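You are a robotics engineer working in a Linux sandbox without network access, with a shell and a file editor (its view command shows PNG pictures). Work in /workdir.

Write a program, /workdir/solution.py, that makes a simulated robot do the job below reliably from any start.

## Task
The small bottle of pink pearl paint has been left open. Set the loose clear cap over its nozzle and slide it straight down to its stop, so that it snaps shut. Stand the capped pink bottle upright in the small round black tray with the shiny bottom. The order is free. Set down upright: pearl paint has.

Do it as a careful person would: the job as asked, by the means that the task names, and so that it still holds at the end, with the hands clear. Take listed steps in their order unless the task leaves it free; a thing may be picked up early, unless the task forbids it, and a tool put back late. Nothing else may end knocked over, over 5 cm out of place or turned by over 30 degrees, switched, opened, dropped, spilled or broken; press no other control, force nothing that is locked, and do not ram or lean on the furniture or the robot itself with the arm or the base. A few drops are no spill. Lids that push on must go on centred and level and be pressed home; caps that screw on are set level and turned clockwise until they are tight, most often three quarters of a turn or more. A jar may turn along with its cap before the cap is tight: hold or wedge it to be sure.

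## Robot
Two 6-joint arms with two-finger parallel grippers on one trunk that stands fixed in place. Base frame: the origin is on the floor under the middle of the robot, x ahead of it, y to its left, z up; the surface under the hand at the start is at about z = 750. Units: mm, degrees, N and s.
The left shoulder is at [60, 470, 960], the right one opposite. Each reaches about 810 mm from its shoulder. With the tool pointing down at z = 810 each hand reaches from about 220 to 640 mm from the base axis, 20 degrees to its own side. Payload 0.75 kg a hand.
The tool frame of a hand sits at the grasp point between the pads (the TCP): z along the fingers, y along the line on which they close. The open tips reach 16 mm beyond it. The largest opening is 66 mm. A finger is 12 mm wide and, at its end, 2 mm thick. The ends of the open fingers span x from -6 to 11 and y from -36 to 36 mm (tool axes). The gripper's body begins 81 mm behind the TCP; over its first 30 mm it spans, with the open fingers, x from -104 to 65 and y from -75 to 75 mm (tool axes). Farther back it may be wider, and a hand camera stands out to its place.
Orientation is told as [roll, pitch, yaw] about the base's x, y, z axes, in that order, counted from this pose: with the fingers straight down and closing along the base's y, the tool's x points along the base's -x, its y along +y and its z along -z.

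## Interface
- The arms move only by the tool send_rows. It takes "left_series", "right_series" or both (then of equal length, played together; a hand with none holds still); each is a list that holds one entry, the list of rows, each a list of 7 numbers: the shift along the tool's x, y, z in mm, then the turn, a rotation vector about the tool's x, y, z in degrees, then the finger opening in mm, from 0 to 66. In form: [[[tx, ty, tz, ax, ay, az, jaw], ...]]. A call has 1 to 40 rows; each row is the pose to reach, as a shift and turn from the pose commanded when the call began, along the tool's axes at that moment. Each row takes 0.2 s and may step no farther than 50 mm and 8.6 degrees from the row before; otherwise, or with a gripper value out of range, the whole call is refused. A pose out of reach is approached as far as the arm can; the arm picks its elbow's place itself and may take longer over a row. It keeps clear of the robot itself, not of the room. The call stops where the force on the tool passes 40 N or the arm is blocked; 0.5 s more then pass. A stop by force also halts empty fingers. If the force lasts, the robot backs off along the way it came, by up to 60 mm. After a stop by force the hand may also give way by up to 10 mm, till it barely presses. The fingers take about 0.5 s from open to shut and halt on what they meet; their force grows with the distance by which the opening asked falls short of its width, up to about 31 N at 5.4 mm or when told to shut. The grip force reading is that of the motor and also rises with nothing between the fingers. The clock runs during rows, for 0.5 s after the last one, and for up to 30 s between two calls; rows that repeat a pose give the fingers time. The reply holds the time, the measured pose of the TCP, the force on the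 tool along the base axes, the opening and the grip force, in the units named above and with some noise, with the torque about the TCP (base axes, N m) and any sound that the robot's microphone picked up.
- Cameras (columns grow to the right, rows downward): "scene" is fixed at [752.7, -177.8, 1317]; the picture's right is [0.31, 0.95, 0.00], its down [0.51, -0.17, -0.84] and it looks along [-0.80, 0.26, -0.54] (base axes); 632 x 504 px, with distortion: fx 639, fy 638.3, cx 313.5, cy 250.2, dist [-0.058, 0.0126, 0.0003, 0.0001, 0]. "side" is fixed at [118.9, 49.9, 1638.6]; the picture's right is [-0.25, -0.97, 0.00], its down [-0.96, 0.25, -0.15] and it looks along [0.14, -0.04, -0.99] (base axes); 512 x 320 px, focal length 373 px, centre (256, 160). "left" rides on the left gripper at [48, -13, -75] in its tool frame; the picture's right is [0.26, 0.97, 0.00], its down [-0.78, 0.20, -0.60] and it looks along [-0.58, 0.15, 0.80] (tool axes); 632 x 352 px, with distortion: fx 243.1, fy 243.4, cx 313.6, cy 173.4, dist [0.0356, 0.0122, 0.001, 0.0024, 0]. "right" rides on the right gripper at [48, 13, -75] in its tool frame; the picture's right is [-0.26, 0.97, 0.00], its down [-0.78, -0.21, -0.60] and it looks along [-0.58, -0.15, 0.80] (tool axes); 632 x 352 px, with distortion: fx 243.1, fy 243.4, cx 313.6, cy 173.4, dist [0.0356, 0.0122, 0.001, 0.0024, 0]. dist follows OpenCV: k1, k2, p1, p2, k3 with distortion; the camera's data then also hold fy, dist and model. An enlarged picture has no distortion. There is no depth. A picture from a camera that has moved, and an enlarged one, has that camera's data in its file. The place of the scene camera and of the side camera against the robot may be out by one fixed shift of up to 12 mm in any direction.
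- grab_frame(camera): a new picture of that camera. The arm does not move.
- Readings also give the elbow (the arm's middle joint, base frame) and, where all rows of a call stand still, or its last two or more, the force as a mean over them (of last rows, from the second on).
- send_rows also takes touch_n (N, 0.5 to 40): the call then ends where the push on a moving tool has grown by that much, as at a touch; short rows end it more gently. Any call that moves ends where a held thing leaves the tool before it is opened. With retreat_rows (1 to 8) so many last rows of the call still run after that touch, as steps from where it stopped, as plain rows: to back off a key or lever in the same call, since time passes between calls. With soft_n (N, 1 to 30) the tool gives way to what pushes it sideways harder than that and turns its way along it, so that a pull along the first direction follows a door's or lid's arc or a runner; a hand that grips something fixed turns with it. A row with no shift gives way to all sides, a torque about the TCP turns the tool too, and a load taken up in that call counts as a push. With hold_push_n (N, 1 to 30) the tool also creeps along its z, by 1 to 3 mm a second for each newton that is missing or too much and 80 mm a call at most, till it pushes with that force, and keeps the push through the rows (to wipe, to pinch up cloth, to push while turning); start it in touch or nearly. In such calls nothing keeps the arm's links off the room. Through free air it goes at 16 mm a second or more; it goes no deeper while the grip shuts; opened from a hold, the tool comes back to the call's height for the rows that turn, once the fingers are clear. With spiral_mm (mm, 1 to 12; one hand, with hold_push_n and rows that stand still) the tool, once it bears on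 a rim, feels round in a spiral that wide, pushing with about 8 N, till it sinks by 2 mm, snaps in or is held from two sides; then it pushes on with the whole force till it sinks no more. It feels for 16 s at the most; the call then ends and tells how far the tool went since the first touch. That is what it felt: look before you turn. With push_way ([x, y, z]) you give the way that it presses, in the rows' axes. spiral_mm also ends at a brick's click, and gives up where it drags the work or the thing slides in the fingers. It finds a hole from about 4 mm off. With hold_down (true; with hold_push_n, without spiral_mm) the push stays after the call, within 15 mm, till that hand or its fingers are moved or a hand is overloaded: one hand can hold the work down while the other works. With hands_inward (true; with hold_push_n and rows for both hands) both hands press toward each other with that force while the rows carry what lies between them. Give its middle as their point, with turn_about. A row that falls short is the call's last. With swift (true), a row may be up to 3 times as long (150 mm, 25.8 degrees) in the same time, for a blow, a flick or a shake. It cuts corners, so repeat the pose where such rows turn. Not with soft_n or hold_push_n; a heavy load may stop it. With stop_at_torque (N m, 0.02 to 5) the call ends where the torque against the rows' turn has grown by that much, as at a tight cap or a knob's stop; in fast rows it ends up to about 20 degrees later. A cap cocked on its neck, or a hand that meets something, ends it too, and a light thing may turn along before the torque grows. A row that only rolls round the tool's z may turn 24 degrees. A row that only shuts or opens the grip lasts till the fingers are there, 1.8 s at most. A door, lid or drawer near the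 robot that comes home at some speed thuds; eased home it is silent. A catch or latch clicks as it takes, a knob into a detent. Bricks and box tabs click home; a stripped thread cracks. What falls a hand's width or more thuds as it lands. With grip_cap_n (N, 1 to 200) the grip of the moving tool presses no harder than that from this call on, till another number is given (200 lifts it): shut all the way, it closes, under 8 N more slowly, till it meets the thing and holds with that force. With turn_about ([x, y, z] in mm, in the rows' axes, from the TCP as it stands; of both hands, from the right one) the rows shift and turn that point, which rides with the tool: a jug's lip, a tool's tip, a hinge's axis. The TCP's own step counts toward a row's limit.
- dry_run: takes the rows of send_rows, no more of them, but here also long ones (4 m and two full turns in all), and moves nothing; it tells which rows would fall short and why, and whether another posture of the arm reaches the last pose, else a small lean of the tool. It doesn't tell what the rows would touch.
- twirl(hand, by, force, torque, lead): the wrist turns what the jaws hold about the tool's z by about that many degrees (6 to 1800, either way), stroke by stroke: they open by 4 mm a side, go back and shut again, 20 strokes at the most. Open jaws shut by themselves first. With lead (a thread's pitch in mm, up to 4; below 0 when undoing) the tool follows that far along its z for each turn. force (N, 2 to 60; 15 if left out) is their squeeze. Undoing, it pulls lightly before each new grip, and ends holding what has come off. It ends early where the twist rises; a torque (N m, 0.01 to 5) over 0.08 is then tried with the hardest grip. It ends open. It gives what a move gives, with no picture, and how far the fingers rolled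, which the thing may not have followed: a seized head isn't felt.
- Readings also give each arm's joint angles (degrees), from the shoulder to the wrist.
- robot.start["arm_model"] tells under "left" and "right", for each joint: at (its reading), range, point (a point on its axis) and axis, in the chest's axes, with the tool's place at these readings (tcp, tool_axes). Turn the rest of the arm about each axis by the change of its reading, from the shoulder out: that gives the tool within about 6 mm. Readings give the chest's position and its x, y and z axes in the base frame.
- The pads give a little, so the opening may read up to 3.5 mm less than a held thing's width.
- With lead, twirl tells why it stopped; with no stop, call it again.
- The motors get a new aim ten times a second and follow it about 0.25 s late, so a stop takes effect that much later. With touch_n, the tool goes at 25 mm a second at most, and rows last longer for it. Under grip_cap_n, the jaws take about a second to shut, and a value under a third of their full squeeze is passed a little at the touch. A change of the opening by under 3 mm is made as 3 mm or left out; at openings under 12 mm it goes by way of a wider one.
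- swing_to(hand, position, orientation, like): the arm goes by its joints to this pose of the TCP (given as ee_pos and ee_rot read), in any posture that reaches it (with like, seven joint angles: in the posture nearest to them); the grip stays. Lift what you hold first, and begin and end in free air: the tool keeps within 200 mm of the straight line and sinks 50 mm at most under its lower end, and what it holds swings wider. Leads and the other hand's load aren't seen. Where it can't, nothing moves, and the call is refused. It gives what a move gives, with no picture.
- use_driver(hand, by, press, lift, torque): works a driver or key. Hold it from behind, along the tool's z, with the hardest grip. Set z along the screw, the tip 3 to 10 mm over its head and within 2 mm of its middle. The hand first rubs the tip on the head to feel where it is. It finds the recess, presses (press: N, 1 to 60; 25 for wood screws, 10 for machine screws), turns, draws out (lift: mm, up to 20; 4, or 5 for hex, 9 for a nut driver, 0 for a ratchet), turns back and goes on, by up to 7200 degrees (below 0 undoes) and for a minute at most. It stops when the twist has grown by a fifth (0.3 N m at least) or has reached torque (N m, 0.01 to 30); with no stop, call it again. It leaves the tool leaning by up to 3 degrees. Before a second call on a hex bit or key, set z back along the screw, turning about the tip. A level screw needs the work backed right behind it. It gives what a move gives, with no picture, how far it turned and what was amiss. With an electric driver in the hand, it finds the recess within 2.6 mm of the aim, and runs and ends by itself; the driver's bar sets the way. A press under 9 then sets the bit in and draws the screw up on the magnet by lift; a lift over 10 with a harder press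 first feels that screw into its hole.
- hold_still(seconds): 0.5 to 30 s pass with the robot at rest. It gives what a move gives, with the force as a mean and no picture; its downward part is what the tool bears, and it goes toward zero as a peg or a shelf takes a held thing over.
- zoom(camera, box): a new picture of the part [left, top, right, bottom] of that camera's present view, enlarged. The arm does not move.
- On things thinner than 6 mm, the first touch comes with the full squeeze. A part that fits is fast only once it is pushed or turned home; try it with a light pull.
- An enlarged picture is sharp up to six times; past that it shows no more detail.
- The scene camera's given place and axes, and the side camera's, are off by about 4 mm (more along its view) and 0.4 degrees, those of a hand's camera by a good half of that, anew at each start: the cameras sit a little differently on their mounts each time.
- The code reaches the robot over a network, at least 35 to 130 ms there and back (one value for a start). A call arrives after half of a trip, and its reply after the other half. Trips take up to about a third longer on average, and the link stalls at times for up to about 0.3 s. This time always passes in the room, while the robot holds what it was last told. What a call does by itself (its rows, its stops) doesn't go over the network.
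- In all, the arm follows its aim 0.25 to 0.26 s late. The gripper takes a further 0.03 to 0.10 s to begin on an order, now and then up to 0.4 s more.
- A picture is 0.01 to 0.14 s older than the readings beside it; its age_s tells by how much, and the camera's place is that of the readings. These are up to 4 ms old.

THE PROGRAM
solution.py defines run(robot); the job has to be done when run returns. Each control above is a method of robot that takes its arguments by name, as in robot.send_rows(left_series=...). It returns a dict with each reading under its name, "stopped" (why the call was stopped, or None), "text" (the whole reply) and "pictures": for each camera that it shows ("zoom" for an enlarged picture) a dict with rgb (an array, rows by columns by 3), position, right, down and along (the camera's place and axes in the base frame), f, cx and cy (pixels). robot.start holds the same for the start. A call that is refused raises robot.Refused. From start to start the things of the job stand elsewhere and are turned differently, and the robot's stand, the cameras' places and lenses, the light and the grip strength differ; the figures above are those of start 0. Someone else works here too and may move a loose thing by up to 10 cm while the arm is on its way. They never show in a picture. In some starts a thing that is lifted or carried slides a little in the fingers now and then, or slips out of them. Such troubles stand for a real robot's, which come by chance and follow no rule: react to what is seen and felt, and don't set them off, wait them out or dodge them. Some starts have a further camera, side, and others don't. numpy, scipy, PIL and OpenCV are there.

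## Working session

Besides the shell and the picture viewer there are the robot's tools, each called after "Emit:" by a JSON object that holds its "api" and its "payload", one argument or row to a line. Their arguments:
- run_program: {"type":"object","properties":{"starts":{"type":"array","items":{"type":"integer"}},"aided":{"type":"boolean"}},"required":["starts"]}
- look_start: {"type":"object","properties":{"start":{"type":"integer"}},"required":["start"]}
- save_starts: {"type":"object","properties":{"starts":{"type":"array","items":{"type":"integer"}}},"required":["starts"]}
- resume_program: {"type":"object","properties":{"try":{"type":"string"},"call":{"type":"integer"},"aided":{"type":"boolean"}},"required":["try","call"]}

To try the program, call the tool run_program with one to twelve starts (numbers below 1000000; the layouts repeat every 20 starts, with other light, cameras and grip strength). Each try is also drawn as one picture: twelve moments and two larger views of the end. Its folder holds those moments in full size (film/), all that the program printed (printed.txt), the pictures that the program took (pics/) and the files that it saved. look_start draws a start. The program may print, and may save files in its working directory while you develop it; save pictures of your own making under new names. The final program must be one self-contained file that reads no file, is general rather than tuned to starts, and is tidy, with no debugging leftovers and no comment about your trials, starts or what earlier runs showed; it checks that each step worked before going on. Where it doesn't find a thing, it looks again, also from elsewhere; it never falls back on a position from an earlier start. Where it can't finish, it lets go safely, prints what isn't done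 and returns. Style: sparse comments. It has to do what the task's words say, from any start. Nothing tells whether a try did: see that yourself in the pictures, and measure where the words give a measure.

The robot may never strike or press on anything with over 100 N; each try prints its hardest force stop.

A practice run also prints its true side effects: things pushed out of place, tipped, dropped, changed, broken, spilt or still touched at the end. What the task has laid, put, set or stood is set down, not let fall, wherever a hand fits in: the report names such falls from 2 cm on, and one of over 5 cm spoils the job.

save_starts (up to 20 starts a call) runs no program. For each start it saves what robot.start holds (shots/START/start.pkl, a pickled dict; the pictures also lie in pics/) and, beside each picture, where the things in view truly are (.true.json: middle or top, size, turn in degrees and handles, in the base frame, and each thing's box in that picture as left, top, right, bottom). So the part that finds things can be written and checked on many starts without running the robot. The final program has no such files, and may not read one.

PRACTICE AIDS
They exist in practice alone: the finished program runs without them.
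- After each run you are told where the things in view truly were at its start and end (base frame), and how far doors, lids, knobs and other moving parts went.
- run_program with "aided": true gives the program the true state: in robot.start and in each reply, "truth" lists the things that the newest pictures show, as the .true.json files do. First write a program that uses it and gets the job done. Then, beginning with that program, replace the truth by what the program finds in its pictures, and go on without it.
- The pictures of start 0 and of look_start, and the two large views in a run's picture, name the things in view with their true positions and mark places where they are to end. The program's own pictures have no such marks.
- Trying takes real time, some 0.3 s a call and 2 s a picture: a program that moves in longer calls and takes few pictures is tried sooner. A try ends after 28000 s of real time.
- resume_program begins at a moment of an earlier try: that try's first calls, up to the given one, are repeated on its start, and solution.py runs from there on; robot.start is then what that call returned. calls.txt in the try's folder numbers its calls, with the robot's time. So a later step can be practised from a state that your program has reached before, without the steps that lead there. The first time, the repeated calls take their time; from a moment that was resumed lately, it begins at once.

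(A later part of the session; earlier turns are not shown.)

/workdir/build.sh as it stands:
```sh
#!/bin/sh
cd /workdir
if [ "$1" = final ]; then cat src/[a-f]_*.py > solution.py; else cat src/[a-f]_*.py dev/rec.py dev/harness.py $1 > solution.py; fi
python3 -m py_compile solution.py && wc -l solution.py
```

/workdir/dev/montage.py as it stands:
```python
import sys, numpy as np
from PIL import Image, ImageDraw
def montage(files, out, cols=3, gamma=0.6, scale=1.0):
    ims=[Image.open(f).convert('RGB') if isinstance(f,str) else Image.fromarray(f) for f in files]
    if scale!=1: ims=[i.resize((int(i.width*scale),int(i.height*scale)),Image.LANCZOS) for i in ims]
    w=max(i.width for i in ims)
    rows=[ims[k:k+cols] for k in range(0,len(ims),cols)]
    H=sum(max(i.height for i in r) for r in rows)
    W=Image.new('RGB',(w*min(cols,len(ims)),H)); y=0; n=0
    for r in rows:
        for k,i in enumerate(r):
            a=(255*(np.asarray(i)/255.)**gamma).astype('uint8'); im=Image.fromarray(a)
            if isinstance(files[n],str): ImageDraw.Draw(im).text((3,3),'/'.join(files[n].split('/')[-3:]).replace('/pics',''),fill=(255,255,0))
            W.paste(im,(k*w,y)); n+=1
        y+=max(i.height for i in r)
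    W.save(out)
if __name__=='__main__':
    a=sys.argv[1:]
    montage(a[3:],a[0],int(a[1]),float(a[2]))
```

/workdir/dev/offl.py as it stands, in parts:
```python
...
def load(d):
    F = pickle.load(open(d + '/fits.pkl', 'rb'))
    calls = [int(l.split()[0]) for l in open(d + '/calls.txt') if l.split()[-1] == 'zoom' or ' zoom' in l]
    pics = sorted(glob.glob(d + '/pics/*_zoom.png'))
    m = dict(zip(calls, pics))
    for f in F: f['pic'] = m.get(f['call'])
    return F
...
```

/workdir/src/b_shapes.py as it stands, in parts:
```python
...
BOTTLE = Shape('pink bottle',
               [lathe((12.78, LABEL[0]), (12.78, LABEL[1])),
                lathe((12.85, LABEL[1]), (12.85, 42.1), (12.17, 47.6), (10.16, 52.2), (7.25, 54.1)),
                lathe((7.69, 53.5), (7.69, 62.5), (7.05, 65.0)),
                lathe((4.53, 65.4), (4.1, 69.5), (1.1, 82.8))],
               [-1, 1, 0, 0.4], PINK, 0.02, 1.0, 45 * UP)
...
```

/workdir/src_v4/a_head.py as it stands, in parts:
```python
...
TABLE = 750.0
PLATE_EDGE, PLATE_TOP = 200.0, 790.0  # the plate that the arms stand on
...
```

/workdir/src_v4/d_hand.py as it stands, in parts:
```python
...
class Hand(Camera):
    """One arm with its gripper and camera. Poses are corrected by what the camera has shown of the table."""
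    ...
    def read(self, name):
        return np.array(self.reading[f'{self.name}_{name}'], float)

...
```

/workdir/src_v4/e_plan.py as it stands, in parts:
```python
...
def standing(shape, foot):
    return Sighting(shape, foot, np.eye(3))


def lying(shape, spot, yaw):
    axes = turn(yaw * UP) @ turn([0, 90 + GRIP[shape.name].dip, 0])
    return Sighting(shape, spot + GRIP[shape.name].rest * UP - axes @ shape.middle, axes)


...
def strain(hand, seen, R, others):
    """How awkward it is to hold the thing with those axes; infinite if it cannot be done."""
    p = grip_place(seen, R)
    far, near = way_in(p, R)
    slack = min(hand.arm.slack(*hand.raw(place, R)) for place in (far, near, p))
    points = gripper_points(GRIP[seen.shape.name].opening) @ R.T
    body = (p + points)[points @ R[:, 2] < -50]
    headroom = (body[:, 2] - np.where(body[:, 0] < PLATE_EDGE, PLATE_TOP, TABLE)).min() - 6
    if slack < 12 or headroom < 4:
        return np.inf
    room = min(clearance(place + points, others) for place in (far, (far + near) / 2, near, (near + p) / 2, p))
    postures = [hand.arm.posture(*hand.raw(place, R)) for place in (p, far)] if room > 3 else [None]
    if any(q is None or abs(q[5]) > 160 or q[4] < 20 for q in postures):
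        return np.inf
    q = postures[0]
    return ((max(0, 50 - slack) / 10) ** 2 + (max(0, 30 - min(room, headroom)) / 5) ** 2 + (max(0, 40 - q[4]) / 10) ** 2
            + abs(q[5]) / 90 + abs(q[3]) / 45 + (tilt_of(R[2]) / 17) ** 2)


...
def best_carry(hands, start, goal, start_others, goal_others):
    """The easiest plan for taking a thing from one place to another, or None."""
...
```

Emit:
{"api": "run_program", "payload": {
  "starts": [109,110,111,112,113,114],
  "aided": true
}}

```text
start 109: the program ran to its end; ended at 358 s after 197 calls; force stops 0; side effects: none; picture: runs/027_start109/film.png
truly, at the start (base frame, mm): pearl paint bottle middle [360.0, -37.0, 791.0], turned -49.0 degrees; paint tray top [389.0, 102.0, 752.0], turned -54.0 degrees; pearl paint cap middle [410.0, 200.0, 826.0], turned -90.0 degrees; paint tray middle [389.0, 102.0, 756.0], turned -54.0 degrees; pearl paint cap middle [370.0, -170.0, 760.0], turned -90.0 degrees; pearl paint bottle middle [410.0, 200.0, 791.0], turned -90.0 degrees; chiffon rosette middle [466.0, -270.0, 755.0]; chiffon rosette middle [458.0, -331.0, 755.0]; paper pad middle [514.0, 246.0, 752.0], turned -110.0 degrees; glitter glue cap middle [675.0, -305.0, 826.0], turned -102.0 degrees; sealed kraft envelope middle [609.0, -111.0, 750.0], turned -92.0 degrees; sunflower card middle [608.0, -99.0, 751.0], turned -92.0 degrees; old card front middle [555.0, -415.0, 750.0], turned -94.0 degrees; coloured pencil middle [628.0, -321.0, 753.0], turned -168.0 degrees; left trim rosette middle [611.0, 49.0, 760.0]; glitter glue bottle middle [675.0, -305.0, 791.0], turned -102.0 degrees
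truly, at the end (base frame, mm): pearl paint bottle middle [387.0, 105.0, 793.0], turned 48.0 degrees; paint tray top [387.0, 105.0, 752.0], turned -58.0 degrees; pearl paint cap middle [410.0, 200.0, 826.0], turned -90.0 degrees; chiffon rosette middle [458.0, -331.0, 755.0]; pearl paint bottle middle [410.0, 200.0, 791.0], turned -90.0 degrees; chiffon rosette middle [466.0, -270.0, 755.0]; punch lever middle [568.0, 425.0, 806.0], turned to -0.0 degrees (shut 0.0, open 20.0); pearl paint cap middle [387.0, 105.0, 827.0], turned 33.0 degrees; punch ram middle [565.0, 425.0, 786.0], slid to -0.0 (shut 0.0, open 16.0); card strip middle [505.0, 515.0, 750.0], turned -86.0 degrees; circle punch middle [535.0, 405.0, 775.0], turned -90.0 degrees; paper pad middle [514.0, 246.0, 752.0], turned -110.0 degrees; old card front middle [555.0, -415.0, 750.0], turned -94.0 degrees; chiffon ribbon middle [462.0, -598.0, 750.0], its own corners [[434.0, -486.0, 750.0], [434.0, -708.0, 751.0], [484.0, -711.0, 750.0], [484.0, -488.0, 750.0]], 100% lying open; card kit pack middle [562.0, 271.0, 756.0], turned -110.0 degrees; paint tray middle [387.0, 105.0, 756.0], turned -58.0 degrees
truly, parts that move: punch lever turns from 0 (shut) to 20 (open) degrees: -0 at the start, -0 to -0 on the way, -0 at the end; punch ram slides from 0 (shut) to 16 (open) mm: -0 at the start, -0 to -0 on the way, -0 at the end; front flap turns from 0 (shut) to 175 (open) degrees: -0 at the start, -0 to -0 on the way, -0 at the end
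HOOK drop_rim
Setback: the pink bottle has slipped out.
The pink bottle stands capped in the tray.

start 110: the program ran to its end; ended at 278 s after 188 calls; force stops 0; side effects: none; picture: runs/027_start110/film.png
truly, at the start (base frame, mm): pearl paint bottle middle [375.0, -5.0, 791.0], turned -109.0 degrees; paint tray top [392.0, 192.0, 752.0], turned -18.0 degrees; pearl paint cap middle [420.0, -70.0, 760.0], turned -90.0 degrees; paint tray middle [392.0, 192.0, 756.0], turned -18.0 degrees; pearl paint cap middle [460.0, 300.0, 826.0], turned -90.0 degrees; chiffon rosette middle [517.0, -170.0, 755.0]; pearl paint bottle middle [460.0, 300.0, 791.0], turned -90.0 degrees; chiffon rosette middle [508.0, -231.0, 755.0]; paper pad middle [564.0, 346.0, 752.0], turned -109.0 degrees; left trim rosette middle [661.0, 149.0, 760.0]; old card front middle [605.0, -315.0, 750.0], turned -94.0 degrees; sealed kraft envelope middle [659.0, -11.0, 750.0], turned -92.0 degrees
truly, at the end (base frame, mm): pearl paint bottle middle [391.0, 190.0, 793.0], turned -86.0 degrees; paint tray top [391.0, 190.0, 752.0], turned -18.0 degrees; pearl paint cap middle [460.0, 300.0, 826.0], turned -90.0 degrees; pearl paint cap middle [391.0, 190.0, 827.0], turned -128.0 degrees; pearl paint bottle middle [460.0, 300.0, 791.0], turned -90.0 degrees; paint tray middle [391.0, 190.0, 756.0], turned -18.0 degrees; chiffon ribbon middle [512.0, -498.0, 750.0], its own corners [[484.0, -386.0, 750.0], [484.0, -608.0, 751.0], [534.0, -610.0, 750.0], [534.0, -388.0, 750.0]], 100% lying open; chiffon rosette middle [508.0, -231.0, 755.0]; paper pad middle [564.0, 346.0, 752.0], turned -109.0 degrees; chiffon rosette middle [517.0, -170.0, 755.0]; card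 kit pack middle [612.0, 371.0, 756.0], turned -109.0 degrees; old card front middle [605.0, -315.0, 750.0], turned -94.0 degrees; punch lever middle [618.0, 525.0, 806.0], turned to -0.0 degrees (shut 0.0, open 20.0); circle punch middle [585.0, 505.0, 775.0], turned -90.0 degrees; crumpled paper scrap middle [569.0, -600.0, 761.0]; card strip middle [555.0, 615.0, 750.0], turned -86.0 degrees
truly, parts that move: punch lever turns from 0 (shut) to 20 (open) degrees: -0 at the start, -0 to -0 on the way, -0 at the end; front flap turns from 0 (shut) to 175 (open) degrees: -0 at the start, -0 to -0 on the way, -0 at the end
HOOK drop_rim
Setback: the pink bottle has slipped out.
The pink bottle stands capped in the tray.

start 111: the program ran to its end; ended at 683 s after 266 calls; force stops 0; side effects: paint pink tipped; paint pink was dropped, not set down; picture: runs/027_start111/film.png
truly, at the start (base frame, mm): pearl paint bottle middle [407.0, -114.0, 791.0], turned 27.0 degrees; paint tray top [325.0, 58.0, 752.0], turned 176.0 degrees; paint tray middle [325.0, 58.0, 756.0], turned 176.0 degrees; pearl paint cap middle [420.0, -170.0, 760.0], turned -90.0 degrees; chiffon rosette middle [516.0, -270.0, 755.0]; chiffon rosette middle [508.0, -331.0, 755.0]; paper pad middle [564.0, 246.0, 752.0], turned -110.0 degrees; left trim rosette middle [661.0, 49.0, 760.0]; middle trim rosette middle [671.0, 13.0, 761.0]; right trim rosette middle [683.0, -25.0, 762.0]; sunflower card middle [658.0, -99.0, 751.0], turned -92.0 degrees; card kit pack middle [612.0, 271.0, 756.0], turned -110.0 degrees; sealed kraft envelope middle [659.0, -111.0, 750.0], turned -92.0 degrees; old card front middle [605.0, -415.0, 750.0], turned -94.0 degrees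; glitter glue cap middle [725.0, -305.0, 826.0], turned -102.0 degrees; front flap middle [722.0, 34.0, 760.0], turned to -0.0 degrees (shut 0.0, open 175.0)
truly, at the end (base frame, mm): pearl paint bottle middle [225.0, 14.0, 763.0], turned -173.0 degrees; paint tray top [325.0, 58.0, 752.0], turned 176.0 degrees; pearl paint cap middle [460.0, 200.0, 826.0], turned -90.0 degrees; pearl paint bottle middle [460.0, 200.0, 791.0], turned -90.0 degrees; chiffon rosette middle [508.0, -331.0, 755.0]; chiffon rosette middle [516.0, -270.0, 755.0]; punch lever middle [618.0, 425.0, 806.0], turned to -0.0 degrees (shut 0.0, open 20.0); card strip middle [555.0, 515.0, 750.0], turned -86.0 degrees; punch ram middle [615.0, 425.0, 786.0], slid to -0.0 (shut 0.0, open 16.0); paper pad middle [564.0, 246.0, 752.0], turned -110.0 degrees; circle punch middle [585.0, 405.0, 775.0], turned -90.0 degrees; chiffon ribbon middle [512.0, -598.0, 750.0], its own corners [[484.0, -486.0, 750.0], [484.0, -708.0, 751.0], [534.0, -711.0, 750.0], [534.0, -488.0, 750.0]], 100% lying open; old card front middle [605.0, -415.0, 750.0], turned -94.0 degrees; paint tray middle [325.0, 58.0, 756.0], turned 176.0 degrees; card kit pack middle [612.0, 271.0, 756.0], turned -110.0 degrees; pearl paint cap middle [230.0, -20.0, 763.0], turned -173.0 degrees
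truly, parts that move: front flap turns from 0 (shut) to 175 (open) degrees: -0 at the start, -0 to -0 on the way, -0 at the end; punch lever turns from 0 (shut) to 20 (open) degrees: -0 at the start, -0 to -0 on the way, -0 at the end; punch ram slides from 0 (shut) to 16 (open) mm: -0 at the start, -0 to -0 on the way, -0 at the end
HOOK drop_rim
Setback: the pink bottle has slipped out.
Setback: the left arm does not follow.
Setback: the left arm does not follow.
Setback: the right arm does not follow.
Setback: the left arm does not follow.
Setback: the left arm does not follow.
Setback: the right arm does not follow.
Setback: the left arm does not follow.
Setback: the left arm does not follow.
Setback: the right arm does not follow.
Setback: the left arm does not follow.
Not done: the pink bottle is not standing in the tray.

start 112: the program ran to its end; ended at 307 s after 200 calls; force stops 0; side effects: none; picture: runs/027_start112/film.png
truly, at the start (base frame, mm): pearl paint bottle middle [372.0, 33.0, 791.0], turned -158.0 degrees; paint tray top [328.0, 129.0, 752.0], turned -179.0 degrees; pearl paint cap middle [510.0, 250.0, 826.0], turned -90.0 degrees; pearl paint cap middle [470.0, -120.0, 760.0], turned -90.0 degrees; paint tray middle [328.0, 129.0, 756.0], turned -179.0 degrees; pearl paint bottle middle [510.0, 250.0, 791.0], turned -90.0 degrees; chiffon rosette middle [566.0, -220.0, 755.0]; chiffon rosette middle [558.0, -281.0, 755.0]; paper pad middle [614.0, 296.0, 752.0], turned -110.0 degrees; card kit pack middle [662.0, 321.0, 756.0], turned -110.0 degrees; left trim rosette middle [711.0, 99.0, 760.0]
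truly, at the end (base frame, mm): pearl paint bottle middle [328.0, 127.0, 793.0], turned 103.0 degrees; paint tray top [327.0, 127.0, 752.0], turned -179.0 degrees; pearl paint cap middle [510.0, 250.0, 826.0], turned -90.0 degrees; pearl paint cap middle [328.0, 127.0, 827.0], turned -164.0 degrees; pearl paint bottle middle [510.0, 250.0, 791.0], turned -90.0 degrees; paint tray middle [327.0, 127.0, 756.0], turned -179.0 degrees; chiffon rosette middle [558.0, -281.0, 755.0]; chiffon rosette middle [566.0, -220.0, 755.0]; chiffon ribbon middle [562.0, -548.0, 750.0], its own corners [[534.0, -436.0, 750.0], [534.0, -658.0, 751.0], [584.0, -661.0, 750.0], [584.0, -438.0, 750.0]], 100% lying open; paper pad middle [614.0, 296.0, 752.0], turned -110.0 degrees; punch lever middle [668.0, 475.0, 806.0], turned to -0.0 degrees (shut 0.0, open 20.0); card strip middle [605.0, 565.0, 750.0], turned -86.0 degrees; old card front middle [655.0, -365.0, 750.0], turned -94.0 degrees; card kit pack middle [662.0, 321.0, 756.0], turned -110.0 degrees; circle punch middle [635.0, 455.0, 775.0], turned -90.0 degrees
truly, parts that move: punch lever turns from 0 (shut) to 20 (open) degrees: -0 at the start, -0 to -0 on the way, -0 at the end; front flap turns from 0 (shut) to 175 (open) degrees: -0 at the start, -0 to -0 on the way, -0 at the end
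HOOK drop_rim
Setback: the pink bottle has slipped out.
The pink bottle stands capped in the tray.

start 113: the program ran to its end; ended at 280 s after 184 calls; force stops 0; side effects: none; picture: runs/027_start113/film.png
truly, at the start (base frame, mm): pearl paint bottle middle [265.0, 7.0, 791.0], turned 105.0 degrees; paint tray top [317.0, 139.0, 752.0], turned 75.0 degrees; pearl paint cap middle [360.0, 300.0, 826.0], turned -90.0 degrees; pearl paint cap middle [320.0, -70.0, 760.0], turned -90.0 degrees; pearl paint bottle middle [360.0, 300.0, 791.0], turned -90.0 degrees; chiffon rosette middle [417.0, -170.0, 755.0]; paint tray middle [317.0, 139.0, 756.0], turned 75.0 degrees; chiffon rosette middle [408.0, -231.0, 755.0]; paper pad middle [464.0, 346.0, 752.0], turned -109.0 degrees; left trim rosette middle [561.0, 149.0, 760.0]; sealed kraft envelope middle [559.0, -11.0, 750.0], turned -92.0 degrees; glitter glue cap middle [625.0, -205.0, 826.0], turned -102.0 degrees; sunflower card middle [558.0, 1.0, 751.0], turned -92.0 degrees; card kit pack middle [512.0, 371.0, 756.0], turned -109.0 degrees; middle trim rosette middle [571.0, 113.0, 761.0]; coloured pencil middle [578.0, -221.0, 753.0], turned -168.0 degrees
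truly, at the end (base frame, mm): pearl paint bottle middle [318.0, 137.0, 793.0], turned -34.0 degrees; paint tray top [317.0, 139.0, 752.0], turned 75.0 degrees; pearl paint cap middle [360.0, 300.0, 826.0], turned -90.0 degrees; pearl paint bottle middle [360.0, 300.0, 791.0], turned -90.0 degrees; chiffon ribbon middle [412.0, -498.0, 750.0], its own corners [[384.0, -386.0, 750.0], [384.0, -608.0, 751.0], [434.0, -610.0, 750.0], [434.0, -388.0, 750.0]], 100% lying open; paper pad middle [464.0, 346.0, 752.0], turned -109.0 degrees; pearl paint cap middle [318.0, 137.0, 827.0], turned 106.0 degrees; chiffon rosette middle [408.0, -231.0, 755.0]; card kit pack middle [512.0, 371.0, 756.0], turned -109.0 degrees; punch lever middle [518.0, 525.0, 806.0], turned to -0.0 degrees (shut 0.0, open 20.0); old card front middle [505.0, -315.0, 750.0], turned -94.0 degrees; punch ram middle [515.0, 525.0, 786.0], slid to -0.0 (shut 0.0, open 16.0); paint tray middle [317.0, 139.0, 756.0], turned 75.0 degrees; chiffon rosette middle [417.0, -170.0, 755.0]; circle punch middle [485.0, 505.0, 775.0], turned -90.0 degrees; crumpled paper scrap middle [469.0, -600.0, 761.0]
truly, parts that move: punch lever turns from 0 (shut) to 20 (open) degrees: -0 at the start, -0 to -0 on the way, -0 at the end; punch ram slides from 0 (shut) to 16 (open) mm: -0 at the start, -0 to -0 on the way, -0 at the end; front flap turns from 0 (shut) to 175 (open) degrees: -0 at the start, -0 to -0 on the way, -0 at the end
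HOOK drop_rim
Setback: the pink bottle has slipped out.
The pink bottle stands capped in the tray.

start 114: the program ran to its end; ended at 382 s after 234 calls; force stops 0; side effects: none; picture: runs/027_start114/film.png
truly, at the start (base frame, mm): pearl paint bottle middle [260.0, -41.0, 791.0], turned -37.0 degrees; paint tray top [273.0, 85.0, 752.0], turned 63.0 degrees; pearl paint cap middle [370.0, -70.0, 760.0], turned -90.0 degrees; pearl paint cap middle [410.0, 300.0, 826.0], turned -90.0 degrees; chiffon rosette middle [466.0, -170.0, 755.0]; paint tray middle [273.0, 85.0, 756.0], turned 63.0 degrees; chiffon rosette middle [458.0, -231.0, 755.0]; pearl paint bottle middle [410.0, 300.0, 791.0], turned -90.0 degrees; old card front middle [555.0, -315.0, 750.0], turned -94.0 degrees; paper pad middle [514.0, 346.0, 752.0], turned -110.0 degrees; glitter glue cap middle [675.0, -205.0, 826.0], turned -102.0 degrees; left trim rosette middle [611.0, 149.0, 760.0]; coloured pencil middle [628.0, -221.0, 753.0], turned -168.0 degrees; middle trim rosette middle [621.0, 113.0, 761.0]; sealed kraft envelope middle [609.0, -11.0, 750.0], turned -92.0 degrees; sunflower card middle [608.0, 1.0, 751.0], turned -92.0 degrees
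truly, at the end (base frame, mm): pearl paint bottle middle [273.0, 84.0, 793.0], turned 153.0 degrees; paint tray top [273.0, 85.0, 752.0], turned 63.0 degrees; pearl paint cap middle [410.0, 300.0, 826.0], turned -90.0 degrees; pearl paint bottle middle [410.0, 300.0, 791.0], turned -90.0 degrees; chiffon ribbon middle [462.0, -498.0, 750.0], its own corners [[434.0, -386.0, 750.0], [434.0, -608.0, 751.0], [484.0, -611.0, 750.0], [484.0, -388.0, 750.0]], 100% lying open; chiffon rosette middle [458.0, -231.0, 755.0]; paper pad middle [514.0, 346.0, 752.0], turned -110.0 degrees; pearl paint cap middle [273.0, 84.0, 827.0], turned 113.0 degrees; card kit pack middle [562.0, 371.0, 756.0], turned -110.0 degrees; chiffon rosette middle [466.0, -170.0, 755.0]; old card front middle [555.0, -315.0, 750.0], turned -94.0 degrees; punch lever middle [568.0, 525.0, 806.0], turned to -0.0 degrees (shut 0.0, open 20.0); paint tray middle [273.0, 85.0, 756.0], turned 63.0 degrees; circle punch middle [535.0, 505.0, 775.0], turned -90.0 degrees; crumpled paper scrap middle [519.0, -600.0, 761.0]; card strip middle [505.0, 615.0, 750.0], turned -86.0 degrees
truly, parts that move: punch lever turns from 0 (shut) to 20 (open) degrees: -0 at the start, -0 to -0 on the way, -0 at the end; front flap turns from 0 (shut) to 175 (open) degrees: -0 at the start, -0 to -0 on the way, -0 at the end
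HOOK drop_rim
Setback: the pink bottle has slipped out.
The pink bottle stands capped in the tray.
```

```bash
cd /workdir && sed -n '/HOOK drop_rim/,$p' runs/027_start111/log.txt | grep -E " go |>> (restand|set_down)|!! pick|!! carry|bottle (identify|track) 0\.[5-9]" | grep -v "load [0-9]" | sed -E 's/ tray \[[^]]*\]//' | cut -c1-140 | head -40; python3 dev/montage.py pics/m.png 2 1 runs/027_start111/film/03_*.png runs/027_start111/film/04_*.png runs/027_start111/film/05_*.png runs/027_start111/film/11_*.png
```

```text
 112.9 93 go r [283.9  54.4 812.1] err [-0.1 -1.1 -5.1] F [11.8 27.  -4.9] jaw 23.8  
 114.2 94 go r [283.6  53.9 811.7] err [-0.4 -1.6 -5.5] F [ 5.1 10.3 -7.8] jaw 23.8  
 115.6 95 go r [284.5  56.  816.3] err [ 0.5  0.5 -0.9] F [-1.7 -5.3 -7.7] jaw 23.8  
 120.0 98 go r [284.4  56.3 860.3] err [-0.2 -0.6 -2.9] F [-1.5 -1.4 -9.1] jaw 40.0  
 121.5 99 !! carry Setback the pink bottle has slipped out
 131.6 104 go r [ 254.9 -139.8 1001.1] err [-0.1  0.2  1.1] F [ -7.2 -14.4  -6. ] jaw 29.9  
 133.6 107   fit 47 pink bottle identify 0.71 0.82 foot [218.2  51.6 763.7] axis [  8.7 -56.6  -0.5]
 133.6 107 >> restand cap [230. -20. 763.] bottle [225.  14. 763.]
 171.6 109 go l [223.4  24.  887.6] err [ 0.8  1.5 -0.4] F [-4.5 16.3 -0.1] jaw 66.1  
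 171.6 111   fit 49 pink bottle identify 0.72 1.00 foot [220.9  47.6 757.3] axis [  5.2 -57.    3.5]
 174.9 113 go l [223.5  18.7 887.5] err [-0.   0.4 -0.5] F [-6.2 16.8 -1. ] jaw 44.1  
 177.3 114 go l [222.4  19.6 810.9] err [-1.1  1.3 -1. ] F [ 0.8 -1.9  5. ] jaw 44.1  
 177.3 115   fit 51 pink bottle track 0.71 1.00 foot [220.   46.2 756.4] axis [  4.7 -57.    4. ]
 178.3 116 go l [222.3  19.8 803.8] err [-0.1  2.5 34.5] F [ 0.4 -2.1  6.4] jaw 44.1  
 178.3 116 !! pick Setback the left arm does not follow
 184.3 120 >> restand cap [230. -20. 763.] bottle [225.  14. 763.]
 220.5 121 go l [221.2  25.4 887.6] err [-0.5 -1.1 -0.4] F [-4.8 16.1 -0.6] jaw 64.1  
 223.1 124   fit 52 pink bottle identify 0.70 1.00 foot [221.3  45.1 753.8] axis [  4.8 -56.9   4.7]
 226.4 126 go l [223.4  25.7 887.3] err [ 0.4  0.1 -0.7] F [-2.6  8.  -1.7] jaw 44.1  
 228.8 127 go l [223.1  21.2 808.4] err [-0.3  1.1 -0.6] F [ 2.2 -2.   4.8] jaw 44.1  
 228.8 128   fit 54 pink bottle track 0.63 1.00 foot [221.9  41.3 748.9] axis [  3.5 -56.8   6.8]
 229.9 129 go l [222.9  19.9 799.8] err [-0.8  6.5 36.6] F [-3.8 10.1  3.5] jaw 44.1  
 229.9 129 !! pick Setback the left arm does not follow
 236.3 133 >> restand cap [230. -20. 763.] bottle [225.  14. 763.]
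 273.0 134 go r [223.5  16.7 888.9] err [ 0.1 -0.6  0.9] F [ -6.9 -21.8  -1.2] jaw 66.1  
 273.0 136   fit 55 pink bottle identify 0.66 1.00 foot [222.1  54.8 763.3] axis [  8.7 -56.6  -1.1]
 276.3 138 go r [225.3  28.5 887.4] err [-0.5 -2.4 -0.6] F [ -6.8 -21.6  -1.3] jaw 44.1  
 278.6 139 go r [225.3  30.1 812.8] err [-0.5 -0.8 -2.9] F [1.7 4.5 6.7] jaw 44.1  
 280.0 140 go r [226.3  32.7 818.6] err [0.5 1.8 2.9] F [-1.2 -3.  -7.5] jaw 44.1  
 281.4 141 go r [225.8  31.2 815.5] err [ 0.   0.3 -0.2] F [ 3.5 12.3 -6. ] jaw 44.1  
 281.4 142   fit 57 pink bottle track 0.65 0.86 foot [222.   54.5 762.8] axis [  8.7 -56.6  -0.9]
 282.6 143 go r [225.7  30.3 798.2] err [-0.1  0.3 24.8] F [0.1 4.1 5. ] jaw 44.1  
 284.0 144 go r [225.5  30.  797.7] err [-0.3  0.  24.3] F [2.1 5.7 5.2] jaw 44.1  
 285.3 145 go r [225.7  29.1 796.6] err [-0.1 -0.9 23.2] F [1.7 7.6 4.5] jaw 44.1  
 286.5 146 go r [224.9  26.6 796.5] err [-0.9 -3.4 23.1] F [-1.2 -4.2  2.8] jaw 44.1  
 287.9 147 go r [224.   24.5 796.6] err [-1.8 -5.5 23.2] F [-2.5 -6.4  2.9] jaw 44.1  
 287.9 148   fit 58 pink bottle track 0.63 0.92 foot [221.8  54.5 762.8] axis [  8.8 -56.6  -0.8]
 289.3 149 go r [223.9  24.4 796.6] err [-1.7 -5.5 23.2] F [ -4.2 -16.8   2.9] jaw 44.1  
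 290.7 150 go r [224.2  24.9 796.4] err [-1.4 -5.  23. ] F [ 0.  -0.7  2.9] jaw 44.1  
 292.1 151 go r [224.9  26.5 796.3] err [-0.7 -3.4 22.9] F [3.1 8.8 3.8] jaw 44.1  
```

```bash
cd /workdir && python3 - <<'E'
def sub(s, a, b):
    assert s.count(a) == 1, (s.count(a), a)
    return s.replace(a, b)
p='src/e_plan.py'; s=open(p).read()
s=sub(s,'''    if slack < 12 or headroom < 4:
''','''    on_plate = np.all((p + points)[:, [0, 2]] < [PLATE_EDGE + 3, PLATE_TOP + 3], axis=1).any()
    if slack < 12 or headroom < 4 or on_plate:
''')
open(p,'w').write(s)
E
cat > dev/t.py <<'E'
import pickle,time,sys
for f in ('a_head','b_shapes','c_vision','d_hand','e_plan'): exec(open(f'/workdir/src/{f}.py').read())
np.set_printoptions(suppress=True, precision=1, linewidth=220)
class Rb: start=pickle.load(open('/workdir/shots/0/start.pkl','rb'))
hands=[Hand(Rb,'right'),Hand(Rb,'left')]
for x in (215,222,230,240):
    row=[]
    for az in (-90,-80,-45,0,45,90,135,180):
        s=lying(BOTTLE,np.array([x,14,TABLE]),az)
        pl=[best_carry(hands,s,g,[],[]) for g in (standing(BOTTLE,np.array([300.,-90,TABLE])),lying(BOTTLE,np.array([300.,-90,TABLE]),-45),lying(BOTTLE,np.array([300.,-90,TABLE]),45))]
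        row.append('/'.join('%d'%p.effort if p else '-' for p in pl))
    s=standing(BOTTLE,np.array([x,14.,TABLE])); p=best_carry(hands,s,standing(BOTTLE,np.array([300.,-90,TABLE])),[],[])
    print(x,row,p and round(p.effort))
E
python3 dev/t.py; ./build.sh
```

```text
215 ['-/-/-', '-/-/-', '-/-/-', '-/-/-', '-/-/-', '-/-/-', '-/10/15', '-/1/1'] 1
222 ['-/-/-', '-/-/-', '-/-/-', '-/-/-', '-/-/-', '-/-/-', '-/3/4', '-/1/1'] 1
230 ['-/9/9', '-/-/-', '-/-/-', '34/3/2', '-/-/-', '-/8/7', '-/1/0', '-/1/1'] 0
240 ['-/5/5', '-/5/5', '35/10/9', '35/1/0', '35/8/7', '-/5/4', '-/1/0', '-/1/1'] 0
1350 solution.py
```

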